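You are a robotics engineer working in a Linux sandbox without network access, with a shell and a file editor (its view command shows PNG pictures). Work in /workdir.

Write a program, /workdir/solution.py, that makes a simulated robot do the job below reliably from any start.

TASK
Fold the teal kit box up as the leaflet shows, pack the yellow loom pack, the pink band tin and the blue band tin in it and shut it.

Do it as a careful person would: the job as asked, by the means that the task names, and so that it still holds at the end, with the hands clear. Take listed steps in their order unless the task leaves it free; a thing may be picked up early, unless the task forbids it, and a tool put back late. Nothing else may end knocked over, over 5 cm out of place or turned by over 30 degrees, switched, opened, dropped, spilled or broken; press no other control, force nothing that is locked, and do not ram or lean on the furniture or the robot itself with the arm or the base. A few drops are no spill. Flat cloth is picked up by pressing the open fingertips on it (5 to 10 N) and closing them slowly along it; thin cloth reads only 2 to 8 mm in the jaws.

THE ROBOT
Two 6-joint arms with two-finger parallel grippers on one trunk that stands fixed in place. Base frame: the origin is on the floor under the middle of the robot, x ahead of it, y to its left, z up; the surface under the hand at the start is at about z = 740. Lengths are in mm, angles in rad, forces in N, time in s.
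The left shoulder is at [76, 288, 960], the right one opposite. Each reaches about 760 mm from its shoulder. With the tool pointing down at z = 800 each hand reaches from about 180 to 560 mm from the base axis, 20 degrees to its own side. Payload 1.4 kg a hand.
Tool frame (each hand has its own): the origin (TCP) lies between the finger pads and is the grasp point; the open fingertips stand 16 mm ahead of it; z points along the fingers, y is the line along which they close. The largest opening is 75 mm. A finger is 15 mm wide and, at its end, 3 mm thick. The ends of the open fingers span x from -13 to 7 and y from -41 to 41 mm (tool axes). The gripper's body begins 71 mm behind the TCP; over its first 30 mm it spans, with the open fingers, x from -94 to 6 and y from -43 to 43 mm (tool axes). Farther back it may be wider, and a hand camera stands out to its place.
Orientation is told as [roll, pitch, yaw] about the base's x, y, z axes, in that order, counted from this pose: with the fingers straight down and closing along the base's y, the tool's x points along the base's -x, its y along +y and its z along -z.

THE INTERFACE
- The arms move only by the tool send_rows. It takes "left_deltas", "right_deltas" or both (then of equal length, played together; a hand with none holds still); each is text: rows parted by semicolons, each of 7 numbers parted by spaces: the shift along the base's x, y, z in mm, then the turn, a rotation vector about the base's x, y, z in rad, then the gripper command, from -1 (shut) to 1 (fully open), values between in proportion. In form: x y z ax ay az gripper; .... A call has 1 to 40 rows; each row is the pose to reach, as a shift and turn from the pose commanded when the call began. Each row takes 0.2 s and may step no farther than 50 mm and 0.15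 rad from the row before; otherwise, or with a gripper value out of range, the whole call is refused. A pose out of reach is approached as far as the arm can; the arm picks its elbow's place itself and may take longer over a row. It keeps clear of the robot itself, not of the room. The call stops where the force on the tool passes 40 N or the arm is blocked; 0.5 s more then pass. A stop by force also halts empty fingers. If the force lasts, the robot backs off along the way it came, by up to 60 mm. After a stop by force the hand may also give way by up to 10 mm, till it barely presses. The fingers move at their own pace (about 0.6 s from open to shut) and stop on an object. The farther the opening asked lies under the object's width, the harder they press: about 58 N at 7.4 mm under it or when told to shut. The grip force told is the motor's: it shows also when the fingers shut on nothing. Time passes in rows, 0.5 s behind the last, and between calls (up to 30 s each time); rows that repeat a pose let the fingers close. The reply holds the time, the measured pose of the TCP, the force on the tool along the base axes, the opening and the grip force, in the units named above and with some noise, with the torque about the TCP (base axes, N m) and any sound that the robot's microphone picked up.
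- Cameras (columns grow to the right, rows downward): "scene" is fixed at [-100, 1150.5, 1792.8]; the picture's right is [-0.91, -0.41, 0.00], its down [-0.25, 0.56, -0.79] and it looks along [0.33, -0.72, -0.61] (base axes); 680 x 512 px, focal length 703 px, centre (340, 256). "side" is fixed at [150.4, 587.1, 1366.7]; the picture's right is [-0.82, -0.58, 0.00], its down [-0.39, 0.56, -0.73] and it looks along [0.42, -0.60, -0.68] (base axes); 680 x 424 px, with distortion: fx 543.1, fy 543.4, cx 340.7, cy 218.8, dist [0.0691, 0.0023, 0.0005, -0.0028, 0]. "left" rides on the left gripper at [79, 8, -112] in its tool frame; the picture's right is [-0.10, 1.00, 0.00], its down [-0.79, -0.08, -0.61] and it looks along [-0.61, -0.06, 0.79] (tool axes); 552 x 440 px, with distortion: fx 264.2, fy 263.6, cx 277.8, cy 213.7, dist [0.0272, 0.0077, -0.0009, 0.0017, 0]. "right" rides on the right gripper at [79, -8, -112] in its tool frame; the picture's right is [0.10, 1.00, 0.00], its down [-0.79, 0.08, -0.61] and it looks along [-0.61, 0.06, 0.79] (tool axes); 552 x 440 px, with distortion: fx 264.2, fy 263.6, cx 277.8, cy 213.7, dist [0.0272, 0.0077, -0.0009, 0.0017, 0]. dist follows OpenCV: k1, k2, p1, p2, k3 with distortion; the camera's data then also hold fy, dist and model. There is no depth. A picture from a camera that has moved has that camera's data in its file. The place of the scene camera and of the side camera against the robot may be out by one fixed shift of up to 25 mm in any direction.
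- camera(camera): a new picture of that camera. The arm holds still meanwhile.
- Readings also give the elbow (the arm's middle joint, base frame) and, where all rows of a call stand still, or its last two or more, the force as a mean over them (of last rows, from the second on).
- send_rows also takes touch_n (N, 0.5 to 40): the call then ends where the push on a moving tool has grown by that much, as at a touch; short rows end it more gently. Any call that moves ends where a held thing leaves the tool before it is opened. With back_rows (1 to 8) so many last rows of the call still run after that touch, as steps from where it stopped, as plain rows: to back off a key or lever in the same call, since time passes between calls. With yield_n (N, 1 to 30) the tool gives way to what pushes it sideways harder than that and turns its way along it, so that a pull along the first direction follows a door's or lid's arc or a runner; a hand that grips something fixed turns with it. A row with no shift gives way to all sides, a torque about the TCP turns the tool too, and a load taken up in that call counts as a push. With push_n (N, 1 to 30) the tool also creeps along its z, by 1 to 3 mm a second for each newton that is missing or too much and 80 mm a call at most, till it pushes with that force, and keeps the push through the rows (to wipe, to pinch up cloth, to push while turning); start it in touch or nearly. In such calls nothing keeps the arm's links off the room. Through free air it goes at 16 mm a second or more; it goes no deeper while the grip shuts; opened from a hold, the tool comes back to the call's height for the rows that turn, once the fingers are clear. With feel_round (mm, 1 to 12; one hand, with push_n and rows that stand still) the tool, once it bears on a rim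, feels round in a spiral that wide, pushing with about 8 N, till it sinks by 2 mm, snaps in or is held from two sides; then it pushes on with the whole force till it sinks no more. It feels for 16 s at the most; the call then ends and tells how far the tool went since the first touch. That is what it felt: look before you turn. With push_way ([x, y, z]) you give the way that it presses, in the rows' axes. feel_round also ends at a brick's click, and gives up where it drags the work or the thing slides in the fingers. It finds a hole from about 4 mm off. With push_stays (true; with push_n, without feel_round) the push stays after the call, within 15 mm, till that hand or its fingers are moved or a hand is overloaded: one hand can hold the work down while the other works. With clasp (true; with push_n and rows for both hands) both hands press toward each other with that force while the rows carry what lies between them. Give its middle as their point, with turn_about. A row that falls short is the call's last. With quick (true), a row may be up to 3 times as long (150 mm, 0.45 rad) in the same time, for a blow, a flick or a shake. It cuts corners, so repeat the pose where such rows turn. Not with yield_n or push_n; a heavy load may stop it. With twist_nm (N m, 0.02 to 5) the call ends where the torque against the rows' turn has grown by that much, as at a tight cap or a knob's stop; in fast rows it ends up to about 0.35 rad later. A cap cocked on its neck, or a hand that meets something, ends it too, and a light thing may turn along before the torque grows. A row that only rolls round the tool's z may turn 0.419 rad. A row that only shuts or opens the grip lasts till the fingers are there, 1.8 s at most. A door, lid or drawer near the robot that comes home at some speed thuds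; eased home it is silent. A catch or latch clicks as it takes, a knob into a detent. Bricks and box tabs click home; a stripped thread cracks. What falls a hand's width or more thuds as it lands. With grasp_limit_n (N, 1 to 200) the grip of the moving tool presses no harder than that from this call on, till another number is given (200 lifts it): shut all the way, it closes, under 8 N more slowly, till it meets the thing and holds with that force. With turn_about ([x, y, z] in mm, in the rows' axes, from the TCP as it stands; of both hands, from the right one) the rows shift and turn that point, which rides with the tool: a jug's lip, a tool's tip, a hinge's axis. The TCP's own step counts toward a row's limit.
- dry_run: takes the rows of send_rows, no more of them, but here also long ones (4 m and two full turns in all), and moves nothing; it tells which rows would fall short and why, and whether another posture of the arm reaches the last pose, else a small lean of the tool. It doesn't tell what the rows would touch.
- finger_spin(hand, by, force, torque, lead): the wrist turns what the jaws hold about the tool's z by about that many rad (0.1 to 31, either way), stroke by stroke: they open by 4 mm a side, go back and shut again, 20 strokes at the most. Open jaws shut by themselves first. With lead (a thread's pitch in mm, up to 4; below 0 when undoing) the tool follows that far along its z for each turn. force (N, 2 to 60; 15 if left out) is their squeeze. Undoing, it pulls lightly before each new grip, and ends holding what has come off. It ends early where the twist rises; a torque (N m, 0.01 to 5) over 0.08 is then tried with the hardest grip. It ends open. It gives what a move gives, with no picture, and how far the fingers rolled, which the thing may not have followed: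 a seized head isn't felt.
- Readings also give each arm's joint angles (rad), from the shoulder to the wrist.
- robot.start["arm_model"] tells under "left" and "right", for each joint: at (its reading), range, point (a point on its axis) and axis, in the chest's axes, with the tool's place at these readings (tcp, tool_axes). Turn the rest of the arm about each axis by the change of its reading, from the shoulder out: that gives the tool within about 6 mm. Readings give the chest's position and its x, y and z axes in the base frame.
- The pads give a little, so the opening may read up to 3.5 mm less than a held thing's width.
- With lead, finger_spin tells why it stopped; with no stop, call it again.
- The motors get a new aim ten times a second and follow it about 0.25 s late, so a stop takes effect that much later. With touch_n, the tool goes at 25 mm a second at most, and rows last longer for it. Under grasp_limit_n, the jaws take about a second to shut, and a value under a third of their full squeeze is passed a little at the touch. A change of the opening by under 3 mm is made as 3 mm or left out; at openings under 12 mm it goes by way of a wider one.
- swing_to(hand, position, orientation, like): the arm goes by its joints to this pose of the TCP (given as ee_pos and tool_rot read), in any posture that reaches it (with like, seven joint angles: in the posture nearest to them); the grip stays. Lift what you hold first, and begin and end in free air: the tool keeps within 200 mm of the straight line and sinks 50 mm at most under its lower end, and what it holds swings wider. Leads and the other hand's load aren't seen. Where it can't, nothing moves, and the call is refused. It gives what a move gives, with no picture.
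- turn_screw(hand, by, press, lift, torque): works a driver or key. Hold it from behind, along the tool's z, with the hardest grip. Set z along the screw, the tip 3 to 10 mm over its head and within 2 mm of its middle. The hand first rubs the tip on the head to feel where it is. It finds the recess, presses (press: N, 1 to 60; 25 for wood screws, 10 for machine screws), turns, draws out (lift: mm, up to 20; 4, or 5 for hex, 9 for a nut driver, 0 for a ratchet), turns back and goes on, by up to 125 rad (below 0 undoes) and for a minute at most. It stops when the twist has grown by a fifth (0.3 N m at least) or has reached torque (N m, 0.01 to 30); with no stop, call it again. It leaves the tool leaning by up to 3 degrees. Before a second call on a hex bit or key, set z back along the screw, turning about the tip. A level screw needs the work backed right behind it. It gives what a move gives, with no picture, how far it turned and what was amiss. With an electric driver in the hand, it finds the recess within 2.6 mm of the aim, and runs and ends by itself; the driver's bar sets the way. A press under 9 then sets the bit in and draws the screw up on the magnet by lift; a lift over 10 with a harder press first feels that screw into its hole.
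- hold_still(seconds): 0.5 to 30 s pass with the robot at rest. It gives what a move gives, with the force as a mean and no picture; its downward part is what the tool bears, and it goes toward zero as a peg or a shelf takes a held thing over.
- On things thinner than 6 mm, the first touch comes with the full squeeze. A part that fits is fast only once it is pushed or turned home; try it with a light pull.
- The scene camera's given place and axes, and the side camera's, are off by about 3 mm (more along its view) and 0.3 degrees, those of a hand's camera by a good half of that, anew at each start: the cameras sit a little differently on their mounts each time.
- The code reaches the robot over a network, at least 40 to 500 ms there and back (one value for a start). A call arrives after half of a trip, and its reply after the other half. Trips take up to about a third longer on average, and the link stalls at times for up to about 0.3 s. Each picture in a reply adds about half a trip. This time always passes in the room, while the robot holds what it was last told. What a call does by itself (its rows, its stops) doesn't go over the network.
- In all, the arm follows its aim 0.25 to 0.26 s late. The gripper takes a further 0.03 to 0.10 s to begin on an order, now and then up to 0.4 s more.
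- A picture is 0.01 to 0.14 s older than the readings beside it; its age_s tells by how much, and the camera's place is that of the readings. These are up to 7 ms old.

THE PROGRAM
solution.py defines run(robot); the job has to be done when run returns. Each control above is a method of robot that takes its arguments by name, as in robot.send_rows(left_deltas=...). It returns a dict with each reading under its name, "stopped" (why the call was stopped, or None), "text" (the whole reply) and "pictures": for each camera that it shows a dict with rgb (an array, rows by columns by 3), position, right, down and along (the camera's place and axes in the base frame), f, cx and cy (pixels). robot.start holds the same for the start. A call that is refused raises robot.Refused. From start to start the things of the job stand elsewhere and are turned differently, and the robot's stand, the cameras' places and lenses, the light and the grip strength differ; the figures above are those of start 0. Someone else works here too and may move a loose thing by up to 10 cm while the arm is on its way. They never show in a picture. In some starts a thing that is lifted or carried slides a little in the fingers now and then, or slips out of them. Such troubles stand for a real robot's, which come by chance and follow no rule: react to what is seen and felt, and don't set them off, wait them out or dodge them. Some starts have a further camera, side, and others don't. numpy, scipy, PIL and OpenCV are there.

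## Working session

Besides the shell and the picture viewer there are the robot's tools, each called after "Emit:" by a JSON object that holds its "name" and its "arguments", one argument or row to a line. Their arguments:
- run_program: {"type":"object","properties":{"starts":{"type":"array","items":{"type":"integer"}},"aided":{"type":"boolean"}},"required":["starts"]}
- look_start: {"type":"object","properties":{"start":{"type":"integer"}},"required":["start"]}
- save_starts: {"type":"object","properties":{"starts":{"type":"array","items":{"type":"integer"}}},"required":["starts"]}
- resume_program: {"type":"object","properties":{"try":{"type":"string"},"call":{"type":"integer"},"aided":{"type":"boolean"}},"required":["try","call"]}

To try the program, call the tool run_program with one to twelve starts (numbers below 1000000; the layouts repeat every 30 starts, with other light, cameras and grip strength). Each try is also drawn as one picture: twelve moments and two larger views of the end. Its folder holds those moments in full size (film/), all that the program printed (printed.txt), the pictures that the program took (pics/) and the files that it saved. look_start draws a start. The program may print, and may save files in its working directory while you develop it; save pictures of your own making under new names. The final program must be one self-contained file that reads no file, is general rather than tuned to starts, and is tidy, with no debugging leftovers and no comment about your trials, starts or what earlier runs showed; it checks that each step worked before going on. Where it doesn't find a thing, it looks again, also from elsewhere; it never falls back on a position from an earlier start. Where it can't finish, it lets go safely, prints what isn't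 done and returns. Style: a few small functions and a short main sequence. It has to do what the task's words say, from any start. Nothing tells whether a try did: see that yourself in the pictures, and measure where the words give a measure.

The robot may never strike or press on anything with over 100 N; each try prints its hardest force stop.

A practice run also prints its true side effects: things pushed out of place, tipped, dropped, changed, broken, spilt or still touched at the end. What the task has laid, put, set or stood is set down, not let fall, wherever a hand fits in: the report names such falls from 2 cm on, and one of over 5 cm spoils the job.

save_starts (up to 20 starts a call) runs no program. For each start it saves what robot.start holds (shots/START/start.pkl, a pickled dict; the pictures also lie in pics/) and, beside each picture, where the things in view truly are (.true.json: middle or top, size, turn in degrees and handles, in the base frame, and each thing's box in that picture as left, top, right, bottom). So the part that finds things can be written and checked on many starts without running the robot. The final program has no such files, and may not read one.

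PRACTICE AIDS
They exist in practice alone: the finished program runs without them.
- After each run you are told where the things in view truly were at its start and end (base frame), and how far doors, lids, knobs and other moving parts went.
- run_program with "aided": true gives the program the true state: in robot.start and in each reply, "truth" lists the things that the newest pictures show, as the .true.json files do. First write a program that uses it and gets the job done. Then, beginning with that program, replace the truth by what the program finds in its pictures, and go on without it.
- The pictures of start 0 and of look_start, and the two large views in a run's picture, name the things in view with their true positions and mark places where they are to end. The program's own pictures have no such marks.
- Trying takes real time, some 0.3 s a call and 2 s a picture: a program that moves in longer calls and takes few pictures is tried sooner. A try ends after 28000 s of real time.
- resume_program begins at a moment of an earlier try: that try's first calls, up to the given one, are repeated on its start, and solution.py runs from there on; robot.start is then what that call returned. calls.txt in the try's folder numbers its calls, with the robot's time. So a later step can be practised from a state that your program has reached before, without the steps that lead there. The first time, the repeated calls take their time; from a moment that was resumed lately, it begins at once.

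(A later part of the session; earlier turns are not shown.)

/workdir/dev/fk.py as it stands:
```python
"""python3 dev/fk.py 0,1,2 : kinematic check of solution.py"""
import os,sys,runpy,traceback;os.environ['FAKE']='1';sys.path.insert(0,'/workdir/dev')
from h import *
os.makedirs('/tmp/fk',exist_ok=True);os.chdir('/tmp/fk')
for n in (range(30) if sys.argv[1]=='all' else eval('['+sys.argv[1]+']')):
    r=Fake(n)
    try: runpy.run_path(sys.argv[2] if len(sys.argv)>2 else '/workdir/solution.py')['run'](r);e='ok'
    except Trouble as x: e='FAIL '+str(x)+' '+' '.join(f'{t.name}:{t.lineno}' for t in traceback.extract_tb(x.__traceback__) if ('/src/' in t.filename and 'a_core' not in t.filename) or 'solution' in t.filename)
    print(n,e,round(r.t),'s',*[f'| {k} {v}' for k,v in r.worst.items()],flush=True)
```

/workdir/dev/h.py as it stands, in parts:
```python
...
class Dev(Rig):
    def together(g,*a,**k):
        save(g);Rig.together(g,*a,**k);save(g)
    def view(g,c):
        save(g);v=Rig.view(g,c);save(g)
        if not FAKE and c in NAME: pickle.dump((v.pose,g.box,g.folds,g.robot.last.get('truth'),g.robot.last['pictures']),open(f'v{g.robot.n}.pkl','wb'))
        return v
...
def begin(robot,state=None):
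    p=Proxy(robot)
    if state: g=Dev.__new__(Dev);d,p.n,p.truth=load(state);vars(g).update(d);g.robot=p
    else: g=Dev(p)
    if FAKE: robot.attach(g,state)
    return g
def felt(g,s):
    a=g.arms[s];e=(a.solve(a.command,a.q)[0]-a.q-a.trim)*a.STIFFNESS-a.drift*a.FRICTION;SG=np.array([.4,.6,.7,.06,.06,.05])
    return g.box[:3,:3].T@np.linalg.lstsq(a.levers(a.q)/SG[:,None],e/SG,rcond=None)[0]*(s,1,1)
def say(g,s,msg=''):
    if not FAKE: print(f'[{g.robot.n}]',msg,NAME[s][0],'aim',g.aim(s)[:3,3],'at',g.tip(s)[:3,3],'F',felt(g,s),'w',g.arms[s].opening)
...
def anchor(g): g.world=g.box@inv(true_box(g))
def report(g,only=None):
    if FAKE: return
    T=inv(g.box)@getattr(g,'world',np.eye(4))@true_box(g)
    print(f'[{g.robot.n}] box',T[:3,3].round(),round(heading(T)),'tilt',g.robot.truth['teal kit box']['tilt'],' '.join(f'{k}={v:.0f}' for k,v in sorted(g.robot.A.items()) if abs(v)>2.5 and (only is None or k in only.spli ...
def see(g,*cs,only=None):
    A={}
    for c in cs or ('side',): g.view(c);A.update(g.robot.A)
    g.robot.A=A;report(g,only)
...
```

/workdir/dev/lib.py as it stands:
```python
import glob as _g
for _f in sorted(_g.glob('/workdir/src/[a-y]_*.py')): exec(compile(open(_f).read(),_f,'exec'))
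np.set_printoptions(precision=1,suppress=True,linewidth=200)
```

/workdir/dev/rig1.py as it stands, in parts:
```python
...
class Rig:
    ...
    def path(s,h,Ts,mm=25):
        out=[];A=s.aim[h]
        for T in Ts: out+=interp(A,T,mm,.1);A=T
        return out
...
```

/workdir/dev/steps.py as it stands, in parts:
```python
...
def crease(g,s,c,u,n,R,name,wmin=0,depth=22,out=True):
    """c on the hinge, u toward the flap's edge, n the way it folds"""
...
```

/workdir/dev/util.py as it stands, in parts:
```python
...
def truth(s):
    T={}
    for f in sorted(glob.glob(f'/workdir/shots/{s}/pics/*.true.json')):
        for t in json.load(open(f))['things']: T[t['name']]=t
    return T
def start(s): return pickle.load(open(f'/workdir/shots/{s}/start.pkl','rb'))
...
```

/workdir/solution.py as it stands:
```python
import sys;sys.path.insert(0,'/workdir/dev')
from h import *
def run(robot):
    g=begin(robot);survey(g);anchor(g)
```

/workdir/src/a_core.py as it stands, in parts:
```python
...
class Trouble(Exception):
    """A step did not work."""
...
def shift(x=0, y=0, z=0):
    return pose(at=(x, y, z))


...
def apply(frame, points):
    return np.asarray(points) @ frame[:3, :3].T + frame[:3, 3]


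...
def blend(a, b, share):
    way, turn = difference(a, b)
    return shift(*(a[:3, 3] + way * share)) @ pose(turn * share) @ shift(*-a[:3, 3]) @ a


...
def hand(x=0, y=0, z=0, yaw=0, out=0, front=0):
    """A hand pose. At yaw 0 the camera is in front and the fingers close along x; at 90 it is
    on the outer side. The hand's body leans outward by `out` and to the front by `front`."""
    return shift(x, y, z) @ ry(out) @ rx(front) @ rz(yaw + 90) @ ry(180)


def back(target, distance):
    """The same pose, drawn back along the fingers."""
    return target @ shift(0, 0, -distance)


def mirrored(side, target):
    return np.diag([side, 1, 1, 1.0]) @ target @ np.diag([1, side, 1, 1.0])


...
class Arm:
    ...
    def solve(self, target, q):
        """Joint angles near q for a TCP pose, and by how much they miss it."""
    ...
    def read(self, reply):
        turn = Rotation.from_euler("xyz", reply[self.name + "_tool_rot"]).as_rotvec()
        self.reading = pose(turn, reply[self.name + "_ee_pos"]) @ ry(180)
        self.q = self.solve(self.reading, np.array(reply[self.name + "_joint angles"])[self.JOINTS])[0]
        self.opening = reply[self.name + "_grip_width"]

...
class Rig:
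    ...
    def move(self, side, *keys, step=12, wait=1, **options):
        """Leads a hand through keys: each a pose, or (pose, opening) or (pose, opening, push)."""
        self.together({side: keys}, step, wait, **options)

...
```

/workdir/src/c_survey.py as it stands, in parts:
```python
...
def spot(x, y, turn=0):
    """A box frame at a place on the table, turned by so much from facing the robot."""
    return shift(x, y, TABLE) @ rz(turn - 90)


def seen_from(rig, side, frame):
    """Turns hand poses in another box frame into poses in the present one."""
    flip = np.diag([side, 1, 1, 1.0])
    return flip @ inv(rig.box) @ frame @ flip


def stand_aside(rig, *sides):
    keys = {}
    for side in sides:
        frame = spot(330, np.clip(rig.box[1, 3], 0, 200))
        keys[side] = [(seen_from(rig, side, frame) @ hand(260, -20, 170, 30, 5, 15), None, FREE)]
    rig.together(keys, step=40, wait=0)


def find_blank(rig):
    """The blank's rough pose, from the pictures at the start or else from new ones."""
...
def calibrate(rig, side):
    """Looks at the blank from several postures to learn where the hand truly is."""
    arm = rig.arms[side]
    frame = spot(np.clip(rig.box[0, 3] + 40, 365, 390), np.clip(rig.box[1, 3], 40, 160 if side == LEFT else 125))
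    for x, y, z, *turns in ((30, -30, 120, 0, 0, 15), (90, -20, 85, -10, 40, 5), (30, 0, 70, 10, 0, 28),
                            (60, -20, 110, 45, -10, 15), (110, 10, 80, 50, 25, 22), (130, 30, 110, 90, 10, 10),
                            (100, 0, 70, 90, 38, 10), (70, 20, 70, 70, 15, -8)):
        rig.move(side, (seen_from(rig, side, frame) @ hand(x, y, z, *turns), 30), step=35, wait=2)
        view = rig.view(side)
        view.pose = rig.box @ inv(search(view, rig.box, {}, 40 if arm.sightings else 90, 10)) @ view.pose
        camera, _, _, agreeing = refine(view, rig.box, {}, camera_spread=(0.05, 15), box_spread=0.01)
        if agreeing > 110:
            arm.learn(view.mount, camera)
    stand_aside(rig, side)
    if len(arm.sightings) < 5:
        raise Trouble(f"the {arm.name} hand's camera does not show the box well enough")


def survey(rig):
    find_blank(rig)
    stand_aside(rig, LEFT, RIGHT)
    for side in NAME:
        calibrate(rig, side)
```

```bash
cd /workdir; cat > /tmp/t1.py <<'E'
import sys;sys.path.insert(0,'/workdir/dev')
from h import *
S=util.start(19)
def margin(side,T,S=S,q=None):
    a=Arm(side,S);q=a.q if q is None else q
    A=a.tip()
    for k in range(1,7): q,m=a.solve(blend(A,T,k/6)@inv(TIP),q)
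    g=np.degrees(np.minimum(q-a.range[:,0],a.range[:,1]-q));return (-99,'x') if m>1 else (round(g.min()),int(g.argmin()+1))
V=((30, -30, 120, 0, 0, 15), (90, -20, 85, -10, 40, 5), (30, 0, 70, 10, 0, 28),(60, -20, 110, 45, -10, 15), (110, 10, 80, 50, 25, 22), (130, 30, 110, 90, 10, 10),(100, 0, 70, 90, 38, 10), (70, 20, 70, 70, 15, -8))
for side in (1,-1):
  for x in (365,390):
    for y in (40,80,125,160):
        print(side,x,y,[margin(side,spot(x,y)@mirrored(side,hand(*v))) for v in V])
for n in range(30):
    t=util.truth(n);b=t['teal kit box'];print(n,b['centre'][:2],b['yaw']+90,'board',t['party goods board']['centre'][:2],t['party goods board']['yaw'])
E
python3 /tmp/t1.py
```

```text
1 365 40 [(37, 4), (51, 3), (59, 4), (28, 4), (49, 3), (48, 4), (45, 3), (32, 4)]
1 365 80 [(32, 4), (54, 3), (53, 4), (21, 4), (55, 3), (46, 4), (50, 3), (29, 4)]
1 365 125 [(24, 4), (59, 5), (45, 4), (8, 4), (63, 3), (42, 4), (57, 3), (22, 4)]
1 365 160 [(14, 4), (60, 6), (37, 4), (-99, 'x'), (70, 3), (38, 4), (64, 3), (11, 4)]
1 390 40 [(35, 4), (53, 5), (58, 4), (26, 4), (54, 3), (46, 4), (51, 3), (27, 4)]
1 390 80 [(30, 4), (56, 5), (52, 4), (18, 4), (60, 3), (43, 4), (56, 3), (23, 4)]
1 390 125 [(21, 4), (58, 5), (43, 4), (-3, 4), (68, 3), (39, 4), (63, 3), (13, 4)]
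1 390 160 [(4, 4), (60, 5), (34, 4), (-99, 'x'), (73, 4), (35, 4), (69, 3), (-99, 'x')]
-1 365 40 [(44, 4), (49, 3), (58, 3), (38, 4), (41, 3), (50, 4), (39, 3), (35, 4)]
-1 365 80 [(47, 4), (48, 5), (50, 3), (43, 4), (38, 3), (48, 6), (39, 3), (36, 4)]
-1 365 125 [(49, 4), (48, 5), (44, 3), (46, 4), (38, 3), (40, 6), (35, 6), (35, 4)]
-1 365 160 [(50, 4), (47, 4), (39, 3), (49, 4), (39, 3), (34, 6), (26, 6), (35, 4)]
-1 390 40 [(43, 4), (49, 5), (63, 3), (37, 4), (46, 3), (49, 4), (45, 3), (31, 4)]
-1 390 80 [(46, 4), (48, 5), (55, 3), (42, 4), (44, 3), (47, 6), (45, 3), (32, 4)]
-1 390 125 [(48, 4), (48, 5), (49, 3), (46, 4), (44, 3), (40, 6), (35, 6), (32, 4)]
-1 390 160 [(49, 4), (45, 4), (45, 3), (49, 4), (44, 3), (34, 6), (27, 6), (31, 4)]
0 [397.0, 58.0] 21.0 board [401.0, -198.0] -157.0
1 [444.0, 160.0] -19.0 board [494.0, -198.0] -97.0
2 [277.0, 108.0] -16.0 board [430.0, -243.0] -99.0
3 [405.0, -4.0] 19.0 board [466.0, -326.0] -152.0
4 [405.0, 92.0] 30.0 board [496.0, -210.0] 165.0
5 [448.0, 177.0] 11.0 board [602.0, -191.0] -20.0Traceback (most recent call last):
  File "/tmp/t1.py", line 15, in <module>
    t=util.truth(n);b=t['teal kit box'];print(n,b['centre'][:2],b['yaw']+90,'board',t['party goods board']['centre'][:2],t['party goods board']['yaw'])
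                                                                                    ~^^^^^^^^^^^^^^^^^^^^^
KeyError: 'party goods board'
```

```bash
cd /workdir; python3 - <<'E'
p='src/c_survey.py';s=open(p).read()
s=s.replace("160 if side == LEFT else 125","160 if side == LEFT else 110").replace("(60, -20, 110, 45, -10, 15)","(60, -20, 110, 45, -5, 15)")
open(p,'w').write(s)
E
python3 dev/fk.py 1,5,8,11,14,21,24,25,27; python3 - <<'E'
import sys;sys.path.insert(0,'/workdir/dev')
import util,numpy as np
for n in range(30):
    t=util.truth(n);b=t['teal kit box'];d=t.get('party goods board');print(n,b['centre'][:2],b['yaw']+90,*(('board',d['centre'][:2],d['yaw']) if d else ()),[ (k[:4],t[k]['centre'][:2]) for k in ('pink band tin','blue band tin','yellow loom pack') if k in t])
E
```

```text
1 ok 49 s
5 ok 49 s
8 ok 49 s
11 ok 49 s
14 ok 49 s
21 ok 49 s
24 ok 49 s
25 ok 49 s
27 ok 48 s
0 [397.0, 58.0] 21.0 board [401.0, -198.0] -157.0 [('pink', [371.0, -130.0]), ('blue', [401.0, -199.0]), ('yell', [430.0, -267.0])]
1 [444.0, 160.0] -19.0 board [494.0, -198.0] -97.0 [('pink', [419.0, -190.0]), ('blue', [494.0, -198.0]), ('yell', [568.0, -207.0])]
2 [277.0, 108.0] -16.0 board [430.0, -243.0] -99.0 [('pink', [356.0, -231.0]), ('blue', [430.0, -243.0]), ('yell', [504.0, -254.0])]
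3 [405.0, -4.0] 19.0 board [466.0, -326.0] -152.0 [('pink', [431.0, -260.0]), ('blue', [466.0, -326.0]), ('yell', [502.0, -392.0])]
4 [405.0, 92.0] 30.0 board [496.0, -210.0] 165.0 [('pink', [515.0, -137.0]), ('blue', [496.0, -210.0]), ('yell', [477.0, -282.0])]
5 [448.0, 177.0] 11.0 board [602.0, -191.0] -20.0 [('pink', [577.0, -261.0]), ('blue', [602.0, -191.0]), ('yell', [628.0, -120.0])]
6 [297.0, 91.0] -10.0 [('pink', [305.0, -287.0]), ('blue', [277.0, -218.0]), ('yell', [249.0, -148.0])]
7 [294.0, 234.0] -7.0 [('pink', [373.0, -166.0]), ('blue', [424.0, -221.0]), ('yell', [476.0, -275.0])]
8 [395.0, 168.0] 19.0 [('pink', [421.0, -220.0]), ('blue', [486.0, -258.0]), ('yell', [550.0, -297.0])]
9 [286.0, 107.0] 15.0 board [304.0, -256.0] 171.0 [('pink', [316.0, -181.0]), ('blue', [304.0, -256.0]), ('yell', [292.0, -330.0])]
10 [277.0, 181.0] -3.0 board [391.0, -205.0] -119.0 [('pink', [325.0, -169.0]), ('blue', [391.0, -205.0]), ('yell', [457.0, -241.0])]
11 [436.0, 145.0] 12.0 board [447.0, -157.0] 16.0 [('pink', [467.0, -229.0]), ('blue', [447.0, -157.0]), ('yell', [426.0, -85.0])]
12 [381.0, 54.0] 4.0 board [393.0, -253.0] -15.0 [('pink', [373.0, -325.0]), ('blue', [393.0, -253.0]), ('yell', [412.0, -181.0])]
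13 [280.0, 148.0] -16.0 board [402.0, -194.0] -112.0 [('pink', [333.0, -166.0]), ('blue', [402.0, -194.0]), ('yell', [472.0, -222.0])]
14 [350.0, 238.0] -31.0 [('pink', [362.0, -90.0]), ('blue', [404.0, -152.0]), ('yell', [446.0, -214.0])]
15 [307.0, 38.0] -16.0 board [367.0, -311.0] -12.0 [('pink', [352.0, -385.0]), ('blue', [367.0, -311.0]), ('yell', [382.0, -238.0])]
16 [335.0, 74.0] 34.0 board [328.0, -285.0] 34.0 [('pink', [370.0, -347.0]), ('blue', [328.0, -285.0]), ('yell', [287.0, -222.0])]
17 [348.0, 111.0] 17.0 [('pink', [526.0, -254.0]), ('blue', [451.0, -247.0]), ('yell', [376.0, -240.0])]
18 [318.0, 115.0] -17.0 board [355.0, -275.0] -121.0 [('pink', [291.0, -236.0]), ('blue', [355.0, -275.0]), ('yell', [420.0, -313.0])]
19 [334.0, 22.0] -25.0 board [431.0, -361.0] 152.0 [('pink', [467.0, -295.0]), ('blue', [431.0, -361.0]), ('yell', [396.0, -427.0])]
20 [298.0, 108.0] 34.0 board [362.0, -202.0] -65.0 [('pink', [294.0, -234.0]), ('blue', [362.0, -202.0]), ('yell', [430.0, -170.0])]
21 [343.0, 281.0] -11.0 [('pink', [338.0, -153.0]), ('blue', [387.0, -96.0]), ('yell', [436.0, -40.0])]
22 [286.0, 155.0] 11.0 board [409.0, -253.0] 162.0 [('pink', [432.0, -181.0]), ('blue', [409.0, -253.0]), ('yell', [386.0, -324.0])]
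23 [385.0, 123.0] -20.0 [('pink', [404.0, -224.0]), ('blue', [477.0, -208.0]), ('yell', [550.0, -191.0])]
24 [396.0, 155.0] 17.0 board [374.0, -187.0] -168.0 [('pink', [358.0, -114.0]), ('blue', [374.0, -187.0]), ('yell', [390.0, -260.0])]
25 [395.0, 170.0] -33.0 [('pink', [492.0, -206.0]), ('blue', [438.0, -258.0]), ('yell', [384.0, -311.0])]
26 [309.0, 174.0] -23.0 board [366.0, -165.0] 12.0 [('pink', [383.0, -238.0]), ('blue', [366.0, -165.0]), ('yell', [350.0, -91.0])]
27 [404.0, 126.0] -2.0 board [393.0, -160.0] 163.0 [('pink', [414.0, -88.0]), ('blue', [393.0, -160.0]), ('yell', [371.0, -232.0])]
28 [345.0, 31.0] 34.0 [('pink', [509.0, -238.0]), ('blue', [436.0, -258.0]), ('yell', [364.0, -278.0])]
29 [345.0, 20.0] -9.0 board [353.0, -343.0] -46.0 [('pink', [300.0, -395.0]), ('blue', [353.0, -343.0]), ('yell', [407.0, -291.0])]
```

```bash
cd /workdir; cat > src/d_hands.py <<'E'


# ---------------------------------------------------------------- holding the box

def lowest(target, width=0):
    """How far the lowest corner of the fingertips lies under the point between them."""
    return -min((target[:3, :3] @ (x, y, 0))[2] for x in (-5, 6) for y in (-3 - width / 2, 3 + width / 2))


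def press_on(rig, side, target, width, force=18):
    """Presses both fingertips on flat card at a place."""
    target = shift(z=CARD + lowest(target, width)) @ target
    rig.move(side, (back(shift(z=60) @ target, 30), width, FREE), shift(z=10) @ target, step=30, wait=0)
    rig.move(side, (target, None, (0, 0, -3)), (target, None, (0, 0, -force)), step=4)


def lift_off(rig, side):
    aim = rig.aim(side)
    rig.move(side, (aim, None, FREE), back(shift(z=60) @ aim, 40), step=30, wait=0)
E
cat > solution.py <<'E'
import sys;sys.path.insert(0,'/workdir/dev')
from h import *
def trial(g,f,out,front,w=55,step=4):
    R=hand(0,0,0,0,out,front);z0=lowest(R@shift(0,w/2)@shift(0,-w/2))
    z0=-min((R[:3,:3]@(x,y,0))[2] for x in(-5,6) for y in(0,-3))
    p=lambda u,z:shift(129.8+u,70,z+z0)@R@shift(0,w/2)
    g.move(LEFT,(p(10,12),w,FREE),p(8,4),step=25,wait=0)
    g.move(LEFT,(p(7,0),None,(0,0,-1.5)),(p(7,-1),None,(0,0,-2)),step=4)
    z=(g.tip(LEFT)@shift(0,-w/2))[2,3]-z0
    g.move(LEFT,(p(0,z),None,(-2,0,-2)),(p(0,z),None,(-f,0,-2)),step=4)
    e=(g.tip(LEFT)@shift(0,-w/2))[:3,3]-(129.8,70,z0);F=felt(g,LEFT)
    g.move(LEFT,(p(e[0],z),None,(-f,0,0)),(p(e[0]-.7,z+8),None,(-f,0,0)),step=step)
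    e2=(g.tip(LEFT)@shift(0,-w/2))[:3,3]-(129.8,70,z0)
    g.view(LEFT);print(f,out,front,'z',round(z,1),'edge',e,F,'up',e2,felt(g,LEFT),'->',g.robot.A.get('lbe'),g.robot.A.get('bw'))
    g.move(LEFT,(p(0,z+8),None,FREE),p(10,z+10),wait=0)
def run(robot):
    g=begin(robot);survey(g);anchor(g);report(g)
    press_on(g,RIGHT,hand(60,-5,0,90,40,0),50,20);say(g,RIGHT)
    g.move(LEFT,(hand(125,70,70,0,5,5),55),step=30,wait=0)
    for out,front in((3,8),(3,0),(8,0)):
        for f in(3,5,7): trial(g,f,out,front)
    see(g,'scene')
E
python3 dev/fk.py 29,18,17
```

```text
3 3 8 z -1.0 edge [-0. -0. -1.] [-0.1  0.1  0.6] up [-0.7 -0.   7. ] [-0.2  0.1 -1.2] -> None None
5 3 8 z -1.0 edge [-0. -0. -1.] [-0.1  0.2  0.6] up [-0.7 -0.   7. ] [-0.2  0.1 -1.2] -> None None
7 3 8 z -1.0 edge [-0. -0. -1.] [-0.1  0.2  0.6] up [-0.7 -0.   7. ] [-0.2  0.1 -1.2] -> None None
3 3 0 z -1.0 edge [-0. -0. -1.] [0.3 0.4 0.4] up [-0.7 -0.   7. ] [ 0.2  0.1 -1.1] -> None None
5 3 0 z -1.0 edge [-0. -0. -1.] [0.3 0.4 0.4] up [-0.7 -0.   7. ] [ 0.2  0.1 -1.1] -> None None
7 3 0 z -1.0 edge [-0. -0. -1.] [0.3 0.4 0.4] up [-0.7 -0.   7. ] [ 0.2  0.1 -1.1] -> None None
3 8 0 z -1.0 edge [-0. -0. -1.] [0.3 0.2 0.6] up [-0.7 -0.   7. ] [ 0.   0.1 -1.1] -> None None
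5 8 0 z -1.0 edge [-0. -0. -1.] [0.3 0.2 0.6] up [-0.7 -0.   7. ] [ 0.   0.1 -1.1] -> None None
7 8 0 z -1.0 edge [-0. -0. -1.] [0.3 0.2 0.6] up [-0.7 -0.   7. ] [ 0.   0.1 -1.1] -> None None
29 ok 123 s
3 3 8 z -1.0 edge [ 0. -0. -1.] [-0.1 -0.2  1. ] up [-0.7 -0.   7. ] [-0.2  0.2 -1.4] -> None None
5 3 8 z -1.0 edge [ 0. -0. -1.] [-0.1 -0.2  1. ] up [-0.7 -0.   7. ] [-0.2  0.2 -1.4] -> None None
7 3 8 z -1.0 edge [ 0. -0. -1.] [-0.1 -0.2  1. ] up [-0.7 -0.   7. ] [-0.2  0.2 -1.4] -> None None
3 3 0 z -1.0 edge [ 0. -0. -1.] [-0.1 -0.   0.9] up [-0.7 -0.   7. ] [-0.2  0.  -1.2] -> None None
5 3 0 z -1.0 edge [ 0. -0. -1.] [-0.1 -0.   0.9] up [-0.7 -0.   7. ] [-0.2  0.  -1.2] -> None None
7 3 0 z -1.0 edge [ 0. -0. -1.] [-0.1 -0.   0.9] up [-0.7 -0.   7. ] [-0.2  0.  -1.2] -> None None
3 8 0 z -1.0 edge [ 0. -0. -1.] [ 0.4 -0.1  0.6] up [-0.7 -0.   7. ] [ 0.2 -0.  -1.2] -> None None
5 8 0 z -1.0 edge [ 0. -0. -1.] [ 0.4 -0.1  0.6] up [-0.7 -0.   7. ] [ 0.2 -0.  -1.2] -> None None
7 8 0 z -1.0 edge [ 0. -0. -1.] [ 0.4 -0.1  0.6] up [-0.7 -0.   7. ] [ 0.2 -0.  -1.2] -> None None
18 ok 124 s
3 3 8 z -1.0 edge [-0. -0. -1.] [-0.1  0.1  0.7] up [-0.7 -0.   7. ] [-0.3  0.1 -1.4] -> None None
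5 3 8 z -1.0 edge [-0. -0. -1.] [-0.1  0.1  0.7] up [-0.7 -0.   7. ] [-0.3  0.1 -1.4] -> None None
7 3 8 z -1.0 edge [-0. -0. -1.] [-0.1  0.1  0.7] up [-0.7 -0.   7. ] [-0.3  0.1 -1.4] -> None None
3 3 0 z -1.0 edge [-0. -0. -1.] [0.2 0.4 0.5] up [-0.7 -0.   7. ] [ 0.1  0.1 -1.3] -> None None
5 3 0 z -1.0 edge [-0. -0. -1.] [0.2 0.4 0.5] up [-0.7 -0.   7. ] [ 0.1  0.1 -1.3] -> None None
7 3 0 z -1.0 edge [-0. -0. -1.] [0.2 0.4 0.5] up [-0.7 -0.   7. ] [ 0.1  0.1 -1.3] -> None None
3 8 0 z -1.0 edge [-0. -0. -1.] [0.3 0.2 0.7] up [-0.7 -0.   7. ] [-0.1  0.  -1.3] -> None None
5 8 0 z -1.0 edge [-0. -0. -1.] [0.3 0.2 0.7] up [-0.7 -0.   7. ] [-0.1  0.  -1.3] -> None None
7 8 0 z -1.0 edge [-0. -0. -1.] [0.3 0.2 0.7] up [-0.7 -0.   7. ] [-0.1  0.  -1.3] -> None None
17 ok 124 s
```

Emit:
{"name": "run_program", "arguments": {
  "starts": [29,18,17],
  "aided": true
}}

```text
start 29: the program ran to its end; ended at 147 s after 93 calls; force stops 0; side effects: kit box is still touched; picture: runs/070_start29/film.png
truly, at the start (base frame, mm): teal kit box middle [345.0, 20.0, 741.0], turned -99.0 degrees; yellow loom pack middle [407.0, -291.0, 758.0], turned -46.0 degrees; teal kit box inside top [349.0, 19.0, 742.0], turned -99.0 degrees; pink band tin middle [300.0, -395.0, 757.0], turned -46.0 degrees; blue band tin middle [353.0, -343.0, 757.0], turned -46.0 degrees; party goods board middle [353.0, -343.0, 744.0], turned -46.0 degrees; teal kit box front wall middle [270.0, 32.0, 741.0], turned to 0.0 degrees (shut 90.0, open 0.0); teal kit box right front ear middle [255.0, -72.0, 741.0], turned to -0.0 degrees (shut 90.0, open 0.0); teal kit box right outer wall middle [327.0, -90.0, 741.0], turned to -0.0 degrees (shut 90.0, open 0.0);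 teal kit box right inner wall middle [319.0, -143.0, 741.0], turned to -0.0 degrees (shut 90.0, open 0.0); teal kit box right wall top middle [323.0, -117.0, 741.0], turned to -0.0 degrees (shut 90.0, open 0.0); teal kit box left front ear middle [288.0, 136.0, 741.0], turned to -0.0 degrees (shut 90.0, open 0.0); teal kit box back wall middle [420.0, 8.0, 741.0], turned to -0.0 degrees (shut 90.0, open 0.0); teal kit box left outer wall middle [362.0, 130.0, 741.0], turned to -0.0 degrees (shut 90.0, open 0.0); teal kit box right back ear middle [402.0, -96.0, 741.0], turned to 0.0 degrees (shut 90.0, open 0.0); teal kit box left wall top middle [366.0, 157.0, 741.0], turned to -0.0 degrees (shut 90.0, open 0.0)
truly, at the end (base frame, mm): teal kit box middle [346.0, 20.0, 741.0], turned -99.0 degrees; yellow loom pack middle [407.0, -291.0, 758.0], turned -46.0 degrees; teal kit box inside top [350.0, 20.0, 742.0], turned -99.0 degrees; pink band tin middle [300.0, -395.0, 757.0], turned -46.0 degrees; blue band tin middle [353.0, -343.0, 757.0], turned -46.0 degrees; teal kit box left back ear middle [437.0, 112.0, 741.0], turned to 0.2 degrees (shut 90.0, open 0.0); teal kit box right outer wall middle [328.0, -89.0, 741.0], turned to 0.0 degrees (shut 90.0, open 0.0); teal kit box right wall top middle [323.0, -116.0, 741.0], turned to -0.0 degrees (shut 90.0, open 0.0); teal kit box left outer wall middle [364.0, 130.0, 741.0], turned to 0.0 degrees (shut 90.0, open 0.0); teal kit box left wall top middle [369.0, 157.0, 741.0], turned to -0.0 degrees (shut 90.0, open 0.0); teal kit box right front ear middle [255.0, -71.0, 741.0], turned to 0.0 degrees (shut 90.0, open 0.0); teal kit box left inner wall middle [373.0, 183.0, 741.0], turned to -0.0 degrees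 (shut 90.0, open 0.0); teal kit box right back ear middle [402.0, -96.0, 741.0], turned to 0.0 degrees (shut 90.0, open 0.0); teal kit box right inner wall middle [319.0, -142.0, 741.0], turned to -0.0 degrees (shut 90.0, open 0.0); teal kit box left lid wing middle [512.0, 90.0, 741.0], turned to -0.0 degrees (shut 90.0, open 0.0); teal kit box front wall middle [271.0, 33.0, 741.0], turned to 0.0 degrees (shut 90.0, open 0.0)
truly, parts that move: teal kit box front wall turns from 90 (shut) to 0 (open) degrees: 0 at the start, 0 to 0 on the way, 0 at the end; teal kit box right front ear turns from 90 (shut) to 0 (open) degrees: -0 at the start, -0 to -0 on the way, 0 at the end; teal kit box right outer wall turns from 90 (shut) to 0 (open) degrees: -0 at the start, -0 to -0 on the way, 0 at the end; teal kit box right inner wall turns from 90 (shut) to 0 (open) degrees: -0 at the start, -0 to -0 on the way, -0 at the end; teal kit box right wall top turns from 90 (shut) to 0 (open) degrees: -0 at the start, -0 to -0 on the way, -0 at the end; teal kit box left front ear turns from 90 (shut) to 0 (open) degrees: -0 at the start, -0 to -0 on the way, 0 at the end; teal kit box back wall turns from 90 (shut) to 0 (open) degrees: -0 at the start, -0 to -0 on the way, 0 at the end; teal kit box left outer wall turns from 90 (shut) to 0 (open) degrees: -0 at the start, -0 to -0 on the way, 0 at the end
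[35] box [0. 0. 0.] 0 tilt 0 
[37]  r aim [60.  -5.   5.4] at [ 69.3 -11.2   2.9] F [ -2.7   0.1 -22.6] w 50.9
3 3 8 z 1.0 edge [-0.8 -1.6  1.4] [-2.7 -0.  -2.4] up [-1.4 -1.5  7.3] [-2.8  0.1  0.5] -> 6.7 None
5 3 8 z 1.0 edge [-1.6 -2.8  1.1] [-4.6  0.5 -2.4] up [-2.1 -2.2  8.6] [-5.   0.6 -0.1] -> 8.6 None
7 3 8 z 0.9 edge [-2.7 -1.9  1.6] [-6.6  0.5 -2.5] up [-3.2 -1.6  6.7] [-6.8  0.2  0.8] -> 6.0 None
3 3 0 z 1.6 edge [-1.1  0.4  1.5] [-2.6 -0.  -2.1] up [-1.3  0.8  8.5] [-2.9 -0.   0.3] -> 7.9 None
5 3 0 z 0.9 edge [-1.7 -0.8  1.6] [-4.6  0.3 -2.5] up [-2.4 -0.5  8.3] [-5.   0.3  0.1] -> 7.9 None
7 3 0 z 1.2 edge [-2.6 -0.1  1.8] [-6.5 -0.1 -2.3] up [-3.3  0.2  8.8] [-6.8 -0.3  0.1] -> 8.3 None
3 8 0 z 1.0 edge [-1.1 -1.5  1.7] [-2.8  0.5 -2.5] up [-14.3  -3.    8.9] [-0.8  0.7  0.3] -> 0.4 0.0
5 8 0 z 1.1 edge [-1.8 -1.6  1.8] [-4.5  0.2 -2.6] up [-2.  -1.3  5.8] [-4.6 -0.   0.9] -> 4.9 None
7 8 0 z 1.3 edge [-2.9 -1.4  1.8] [-6.4  0.5 -2.3] up [-3.4 -1.1  7.2] [-6.8 -0.   0.8] -> 5.8 None
[93] box [-0.  1.  0.] 0 tilt 0

start 18: the program ran to its end; ended at 127 s after 93 calls; force stops 0; side effects: kit box is still touched; picture: runs/070_start18/film.png
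truly, at the start (base frame, mm): teal kit box middle [318.0, 115.0, 741.0], turned -107.0 degrees; yellow loom pack middle [420.0, -313.0, 758.0], turned -121.0 degrees; teal kit box inside top [322.0, 114.0, 742.0], turned -107.0 degrees; pink band tin middle [291.0, -236.0, 757.0], turned -121.0 degrees; blue band tin middle [355.0, -275.0, 757.0], turned -121.0 degrees; teal kit box right outer wall middle [285.0, 9.0, 741.0], turned to -0.0 degrees (shut 90.0, open 0.0); teal kit box right wall top middle [277.0, -17.0, 741.0], turned to -0.0 degrees (shut 90.0, open 0.0); teal kit box right front ear middle [216.0, 37.0, 741.0], turned to -0.0 degrees (shut 90.0, open 0.0); teal kit box right inner wall middle [270.0, -42.0, 741.0], turned to -0.0 degrees (shut 90.0, open 0.0); teal kit box right back ear middle [358.0, -7.0, 741.0], turned to 0.0 degrees (shut 90.0, open 0.0); teal kit box front wall middle [246.0, 138.0, 741.0], turned to 0.0 degrees (shut 90.0, open 0.0); party goods board middle [355.0, -275.0, 744.0], turned -121.0 degrees; teal kit box back wall middle [391.0, 93.0, 741.0], turned to -0.0 degrees (shut 90.0, open 0.0); teal kit box right lid wing middle [436.0, -21.0, 741.0], turned to 0.0 degrees (shut 90.0, open 0.0); teal kit box lid middle [462.0, 71.0, 741.0], turned to -0.0 degrees (shut 90.0, open 0.0); teal kit box left outer wall middle [351.0, 222.0, 741.0], turned to -0.0 degrees (shut 90.0, open 0.0)
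truly, at the end (base frame, mm): teal kit box middle [320.0, 117.0, 741.0], turned -107.0 degrees; yellow loom pack middle [420.0, -313.0, 758.0], turned -121.0 degrees; teal kit box inside top [324.0, 116.0, 742.0], turned -107.0 degrees; pink band tin middle [291.0, -236.0, 757.0], turned -121.0 degrees; blue band tin middle [355.0, -275.0, 757.0], turned -121.0 degrees; teal kit box left back ear middle [423.0, 196.0, 741.0], turned to 0.0 degrees (shut 90.0, open 0.0); teal kit box right outer wall middle [287.0, 11.0, 741.0], turned to 0.0 degrees (shut 90.0, open 0.0); teal kit box right wall top middle [279.0, -15.0, 741.0], turned to -0.0 degrees (shut 90.0, open 0.0); teal kit box left outer wall middle [353.0, 223.0, 741.0], turned to -0.0 degrees (shut 90.0, open 0.0); teal kit box left wall top middle [361.0, 249.0, 741.0], turned to -0.0 degrees (shut 90.0, open 0.0); teal kit box right front ear middle [218.0, 39.0, 741.0], turned to 0.0 degrees (shut 90.0, open 0.0); teal kit box right back ear middle [359.0, -5.0, 741.0], turned to 0.0 degrees (shut 90.0, open 0.0); teal kit box left inner wall middle [369.0, 275.0, 741.0], turned to 0.0 degrees (shut 90.0, open 0.0); teal kit box left lid wing middle [494.0, 163.0, 741.0], turned to 0.0 degrees (shut 90.0, open 0.0); teal kit box right inner wall middle [271.0, -40.0, 741.0], turned to -0.0 degrees (shut 90.0, open 0.0); teal kit box front wall middle [248.0, 140.0, 741.0], turned to 0.0 degrees (shut 90.0, open 0.0)
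truly, parts that move: teal kit box right outer wall turns from 90 (shut) to 0 (open) degrees: -0 at the start, -0 to -0 on the way, 0 at the end; teal kit box right wall top turns from 90 (shut) to 0 (open) degrees: -0 at the start, -0 to -0 on the way, -0 at the end; teal kit box right front ear turns from 90 (shut) to 0 (open) degrees: -0 at the start, -0 to -0 on the way, 0 at the end; teal kit box right inner wall turns from 90 (shut) to 0 (open) degrees: -0 at the start, -0 to -0 on the way, -0 at the end; teal kit box right back ear turns from 90 (shut) to 0 (open) degrees: 0 at the start, 0 to 0 on the way, 0 at the end; teal kit box front wall turns from 90 (shut) to 0 (open) degrees: 0 at the start, 0 to 0 on the way, 0 at the end; teal kit box back wall turns from 90 (shut) to 0 (open) degrees: -0 at the start, -0 to -0 on the way, 0 at the end; teal kit box right lid wing turns from 90 (shut) to 0 (open) degrees: 0 at the start, 0 to 0 on the way, 0 at the end
[35] box [-0. -0.  0.] 0 tilt 0 
[37]  r aim [60.  -5.   5.4] at [69.1 -8.2 -0.2] F [ -1.   -0.  -20.5] w 49.9
3 3 8 z 0.5 edge [-1.6 -1.4  0.5] [-2.8 -0.  -2.1] up [-2.1 -1.1  8.2] [-3.   0.1  0.1] -> 8.9 None
5 3 8 z 0.3 edge [-2.2 -0.8  0.7] [-4.6 -0.1 -2.4] up [-3.  -0.4  7.1] [-4.9 -0.1  0.6] -> 7.5 None
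7 3 8 z 0.4 edge [-2.7 -2.1  0.6] [-6.6 -0.1 -2.3] up [-3.7 -1.7  8.2] [-7.1  0.3 -0.1] -> 9.2 None
3 3 0 z 0.6 edge [-1.4 -0.5  0.9] [-2.9 -0.2 -2.1] up [-2.  -0.9  6.9] [-3.   0.2  0.8] -> 6.6 None
5 3 0 z 0.5 edge [-2.2 -1.2  0.8] [-4.6 -0.1 -2.2] up [-2.5 -0.9  8.4] [-4.9  0.  -0. ] -> 8.8 None
7 3 0 z 0.7 edge [-3.1 -0.6  1. ] [-6.4 -0.2 -2.2] up [-3.7 -0.9  7.6] [-6.8  0.1  0.4] -> 7.9 None
3 8 0 z 0.5 edge [-1.6 -0.8  1. ] [-2.8  0.1 -2.2] up [-2.3 -1.7  7.4] [-2.8 -0.   0.4] -> 7.1 None
5 8 0 z 0.7 edge [-2.2 -0.5  1.2] [-4.5 -0.4 -2.4] up [-3.  -0.8  7.7] [-5.  -0.   0.4] -> 7.8 None
7 8 0 z 0.7 edge [-3.2 -0.2  1.1] [-6.5 -0.3 -2.1] up [-3.6 -0.3  7.9] [-6.8  0.   0.1] -> 7.7 None
[93] box [-2.  1.  0.] 0 tilt 0

start 17: the program ran to its end; ended at 145 s after 93 calls; force stops 0; side effects: kit box is still touched; picture: runs/070_start17/film.png
truly, at the start (base frame, mm): teal kit box middle [348.0, 111.0, 741.0], turned -73.0 degrees; yellow loom pack middle [376.0, -240.0, 758.0], turned 85.0 degrees; teal kit box inside top [352.0, 112.0, 742.0], turned -73.0 degrees; pink band tin middle [526.0, -254.0, 757.0], turned 85.0 degrees; blue band tin middle [451.0, -247.0, 757.0], turned 85.0 degrees; teal kit box front wall middle [275.0, 89.0, 741.0], turned to 0.0 degrees (shut 90.0, open 0.0); teal kit box back wall middle [421.0, 134.0, 741.0], turned to -0.0 degrees (shut 90.0, open 0.0); teal kit box right front ear middle [308.0, -11.0, 741.0], turned to -0.0 degrees (shut 90.0, open 0.0); teal kit box right outer wall middle [380.0, 5.0, 741.0], turned to -0.0 degrees (shut 90.0, open 0.0); teal kit box left front ear middle [246.0, 190.0, 741.0], turned to -0.0 degrees (shut 90.0, open 0.0); teal kit box left outer wall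 middle [315.0, 217.0, 741.0], turned to -0.0 degrees (shut 90.0, open 0.0); teal kit box right wall top middle [388.0, -21.0, 741.0], turned to -0.0 degrees (shut 90.0, open 0.0); teal kit box left wall top middle [307.0, 244.0, 741.0], turned to -0.0 degrees (shut 90.0, open 0.0); teal kit box right back ear middle [450.0, 32.0, 741.0], turned to 0.0 degrees (shut 90.0, open 0.0); teal kit box left back ear middle [388.0, 234.0, 741.0], turned to 0.0 degrees (shut 90.0, open 0.0); teal kit box right inner wall middle [396.0, -46.0, 741.0], turned to -0.0 degrees (shut 90.0, open 0.0)
truly, at the end (base frame, mm): teal kit box middle [349.0, 111.0, 741.0], turned -73.0 degrees; yellow loom pack middle [376.0, -240.0, 758.0], turned 85.0 degrees; teal kit box inside top [353.0, 112.0, 742.0], turned -73.0 degrees; pink band tin middle [526.0, -254.0, 757.0], turned 85.0 degrees; blue band tin middle [451.0, -247.0, 757.0], turned 85.0 degrees; teal kit box left back ear middle [390.0, 233.0, 741.0], turned to -0.0 degrees (shut 90.0, open 0.0); teal kit box right outer wall middle [381.0, 5.0, 741.0], turned to 0.0 degrees (shut 90.0, open 0.0); teal kit box right wall top middle [389.0, -21.0, 741.0], turned to -0.0 degrees (shut 90.0, open 0.0); teal kit box left outer wall middle [317.0, 218.0, 741.0], turned to 0.0 degrees (shut 90.0, open 0.0); teal kit box left wall top middle [309.0, 244.0, 741.0], turned to -0.0 degrees (shut 90.0, open 0.0); teal kit box right front ear middle [308.0, -11.0, 741.0], turned to 0.0 degrees (shut 90.0, open 0.0); teal kit box left inner wall middle [302.0, 269.0, 741.0], turned to -0.0 degrees (shut 90.0, open 0.0); teal kit box right back ear middle [450.0, 32.0, 741.0], turned to 0.0 degrees (shut 90.0, open 0.0); teal kit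 box right inner wall middle [396.0, -47.0, 741.0], turned to -0.0 degrees (shut 90.0, open 0.0); teal kit box left lid wing middle [468.0, 247.0, 741.0], turned to -0.0 degrees (shut 90.0, open 0.0); teal kit box front wall middle [277.0, 90.0, 741.0], turned to 0.0 degrees (shut 90.0, open 0.0)
truly, parts that move: teal kit box front wall turns from 90 (shut) to 0 (open) degrees: 0 at the start, 0 to 0 on the way, 0 at the end; teal kit box back wall turns from 90 (shut) to 0 (open) degrees: -0 at the start, -0 to -0 on the way, 0 at the end; teal kit box right front ear turns from 90 (shut) to 0 (open) degrees: -0 at the start, -0 to -0 on the way, 0 at the end; teal kit box right outer wall turns from 90 (shut) to 0 (open) degrees: -0 at the start, -0 to -0 on the way, 0 at the end; teal kit box left front ear turns from 90 (shut) to 0 (open) degrees: -0 at the start, -0 to -0 on the way, 0 at the end; teal kit box left outer wall turns from 90 (shut) to 0 (open) degrees: -0 at the start, -0 to -0 on the way, 0 at the end; teal kit box right wall top turns from 90 (shut) to 0 (open) degrees: -0 at the start, -0 to -0 on the way, -0 at the end; teal kit box left wall top turns from 90 (shut) to 0 (open) degrees: -0 at the start, -0 to -0 on the way, -0 at the end
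[35] box [0. 0. 0.] 0 tilt 0 
[37]  r aim [60.  -5.   5.4] at [ 66.6 -12.4  -0.2] F [ -0.6  -0.  -19. ] w 49.7
3 3 8 z 1.1 edge [-2.5 -2.3  1.4] [-2.5  0.6 -2.4] up [-3.  -1.9  7.9] [-2.9  0.3  0.7] -> 7.5 None
5 3 8 z 1.0 edge [-3.2 -2.3  1.6] [-4.4  0.6 -2.7] up [-3.9 -2.   8.8] [-4.9  0.3 -0.2] -> 8.5 None
7 3 8 z 1.2 edge [-4.   0.5  1.7] [-6.4  0.3 -2.2] up [-5.   1.1  8.8] [-6.9 -0.4  0.5] -> 8.4 None
3 3 0 z 1.6 edge [-2.8 -0.3  1.7] [-2.4  0.1 -2.2] up [-3.4 -0.2  9.1] [-2.8  0.1  0.2] -> 8.5 None
5 3 0 z 1.5 edge [-3.2 -2.3  1.6] [-4.2  0.4 -2.1] up [-4.3 -2.1  9.4] [-4.8  0.3 -0. ] -> 9.1 None
7 3 0 z 1.3 edge [-4.4 -1.4  1.8] [-6.1  0.4 -2.3] up [-5.5 -0.8  8.2] [-6.6  0.6  0.4] -> 7.6 None
3 8 0 z 1.3 edge [-3.3 -0.5  1.8] [-2.3  0.3 -2.3] up [-3.7 -0.1  8. ] [-2.7  0.2  0.2] -> 6.9 None
5 8 0 z 1.5 edge [-3.9 -0.2  1.7] [-4.1  0.  -1.9] up [-4.8  0.2  8.8] [-4.7 -0.   0.3] -> 8.3 None
7 8 0 z 1.5 edge [-4.7 -0.3  1.9] [-6.1  0.2 -2. ] up [-5.8  0.1  8.8] [-6.8  0.1  0.4] -> 8.1 None
[93] box [0. 1. 0.] 0 tilt 0
```

```bash
cd /workdir; cat > src/d_hands.py <<'E'


# ---------------------------------------------------------------- holding and moving the box

def lowest(target, width=0):
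    """How far the lowest corner of the fingertips lies under the point between them."""
    return -min((target[:3, :3] @ (x, y, 0))[2] for x in (-5, 6) for y in (-3 - width / 2, 3 + width / 2))


def press_on(rig, side, target, width=44, force=18):
    """Presses both fingertips on flat card."""
    target = shift(z=CARD + lowest(target, width) - 1) @ target
    rig.move(side, (back(shift(z=50) @ target, 40), width, FREE), shift(z=12) @ target, step=30, wait=0)
    rig.move(side, target, (target, None, (0, 0, -1.5)), (target, None, (0, 0, -force)), step=5)


def lift_off(rig, side):
    aim = rig.aim(side)
    rig.move(side, (aim, None, FREE), shift(z=12) @ aim, back(shift(z=50) @ aim, 70), step=30, wait=0)


def drag(rig, goal):
    """Slides the open blank to a new place under the fingertips of both hands."""
    for side in NAME:
        press_on(rig, side, hand(66, -8, 0, 70, 42), 0, 5)
    keys = {}
    for side in NAME:
        start = rig.tip(side)
        end = seen_from(rig, side, goal) @ start
        way = end[:3, 3] - start[:3, 3]
        push = 1.5 * way / max(norm(way), 5) - (0, 0, 5)
        keys[side] = [(start, None, push), end, (end, None, (0, 0, -3))]
    rig.together(keys, step=12)
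    rig.box = goal
    for side in NAME:
        rig.arms[side].aim = rig.arms[side].tip()
        lift_off(rig, side)
E
cat > src/e_walls.py <<'E'


# ---------------------------------------------------------------- the front and back walls

def flip_up(rig, side, crease, length, turned):
    """Raises a flat flap by the grip of one finger pad on its edge, and ends behind it.
    The x axis of `crease` points from the flap's crease to its edge."""
    out, up = crease[:3, 0], crease[:3, 2]
    grip = shift(z=lowest(turned)) @ turned @ shift(0, -27.5 * np.sign(turned[:3, 1] @ out))

    def pad(reach, height):
        return shift(*apply(crease, (reach, 0, height))) @ grip

    def felt():
        return inv(crease[:3, :3]) @ (rig.tip(side)[:3, 3] - pad(0, 0)[:3, 3])

    def arc(angle, force, under=0):
        push = -force * (cos(angle) * out + sin(angle) * up) + angle / 60 * (cos(angle) * up - sin(angle) * out)
        return pad(edge - length + length * cos(angle), table + length * sin(angle) - under), None, push

    rig.move(side, (pad(length + 10, 50), 55, FREE), step=35, wait=0)
    for _ in range(4):
        rig.move(side, (pad(length + 10, 12), 55, FREE), step=20, wait=0)
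        rig.move(side, pad(length + 9, 1), (pad(length + 8, -1), None, -2 * up), step=4)
        table = felt()[2]
        rig.move(side, (pad(length, table), None, -2 * (out + up)), (pad(length, table), None, -5 * out - 2 * up), step=4)
        edge = felt()[0]
        if abs(edge - length) < 10:
            rig.move(side, arc(0, 5), arc(11, 5), step=4)
            if felt()[0] > edge - 7:
                rig.move(side, arc(25, 4), arc(40, 3), arc(55, 2, 2), arc(70, 1, 8), step=7, wait=0)
                return
        rig.move(side, (pad(length, 12), None, FREE), wait=0)
    raise Trouble("a flap did not come off the table")


def start_back_wall(rig):
    """Gets a finger under the back wall by way of its ear and bends the wall up."""
    press_on(rig, RIGHT, hand(62, -12, 0, 90, 45))
    flip_up(rig, LEFT, shift(83.3, 70), 46.5, hand(out=4, front=6))

    def finger(x, y, z, push=FREE):
        return hand(x, y, z, 0, 52), 0, push

    rig.move(LEFT, (shift(40, 0, 15) @ rig.aim(LEFT), None, FREE), finger(165, 80, 50), step=25, wait=0)
    rig.move(LEFT, finger(142, 80, 6), finger(95, 80, 5), step=12, wait=0)
    rig.move(LEFT, finger(88, 80, 12, (-0.5, 0, 0.5)), finger(72, 80, 15, (-0.5, -0.5, 0.5)),
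             finger(70, 68, 24, (0, -1.5, 0.5)), finger(68, 57, 34, (0, -2, 0)), finger(68, 49, 38, (0, -2.5, 0)), step=7)
    rig.move(LEFT, finger(70, 70, 26), finger(80, 88, 12), finger(150, 88, 14), finger(190, 60, 90), step=15, wait=0)
    rig.folds.update({"back": 50, ("back ear", LEFT): 35})
    lift_off(rig, RIGHT)
E
cat > solution.py <<'E'
import sys;sys.path.insert(0,'/workdir/dev')
from h import *
def run(robot):
    g=begin(robot);find_blank(g);stand_aside(g,LEFT,RIGHT)
    start_back_wall(g);drag(g,spot(375,max(g.box[1,3],100),5))
E
time python3 dev/fk.py all
```

```text
0 ok 54 s
1 FAIL the left hand cannot reach far enough run:5 start_back_wall:45 20 s
2 ok 53 s | press_on:13r beam7 | press_on:14r beam15 | flip_up:21l beam0 | flip_up:23l beam0 | flip_up:24l beam0 | flip_up:26l beam0 | flip_up:29l beam0 | flip_up:31l beam0 | start_back_wall:45l beam0 | start_back_wall:46l beam0 | start_back_wall:47l beam0 | start_back_wall:49l beam0 | lift_off:19r beam-6 | drag:33l beam15
3 ok 54 s
4 ok 55 s
5 ok 54 s | start_back_wall:49l joint4
6 ok 53 s
7 FAIL the left hand cannot reach far enough run:5 start_back_wall:45 19 s
8 ok 54 s
9 ok 54 s
10 ok 54 s
11 ok 53 s
12 ok 53 s
13 FAIL the left hand cannot reach far enough run:5 start_back_wall:49 28 s | press_on:13r beam4 | press_on:14r beam8 | flip_up:21l beam8 | flip_up:23l beam8 | flip_up:24l beam8 | flip_up:26l beam8 | flip_up:29l beam8 | flip_up:31l beam8 | start_back_wall:45l beam8 | start_back_wall:46l beam8 | start_back_wall:47l beam8
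14 FAIL the left hand cannot reach far enough run:5 start_back_wall:45 20 s
15 ok 53 s
16 ok 55 s | start_back_wall:45l beam13 | start_back_wall:46l beam15 | start_back_wall:49l beam-11 | lift_off:19r beam-9 | press_on:13l beam-18
17 ok 53 s
18 FAIL the left hand cannot reach far enough run:5 start_back_wall:45 20 s
19 FAIL the left hand cannot reach far enough run:5 start_back_wall:45 19 s
20 ok 56 s | start_back_wall:45l beam-18 | start_back_wall:46l beam-18 | start_back_wall:47l beam-1 | start_back_wall:49l beam-18 | lift_off:19r beam-9 | press_on:13l beam-18
21 FAIL the left hand cannot reach far enough run:5 start_back_wall:45 19 s
22 ok 54 s
23 FAIL the left hand cannot reach far enough run:5 start_back_wall:45 20 s
24 ok 54 s
25 FAIL the left hand cannot reach far enough run:5 start_back_wall:45 20 s
26 FAIL the left hand cannot reach far enough run:5 start_back_wall:45 19 s | press_on:13r beam13
27 FAIL the left hand cannot reach far enough run:5 start_back_wall:49 29 s
28 ok 56 s | start_back_wall:45l beam14 | start_back_wall:46l beam16 | start_back_wall:49l beam-10 | lift_off:19r beam-9 | press_on:13l beam-18
29 ok 53 s
real	0m36.148s
user	0m35.644s
sys	0m0.422s
```

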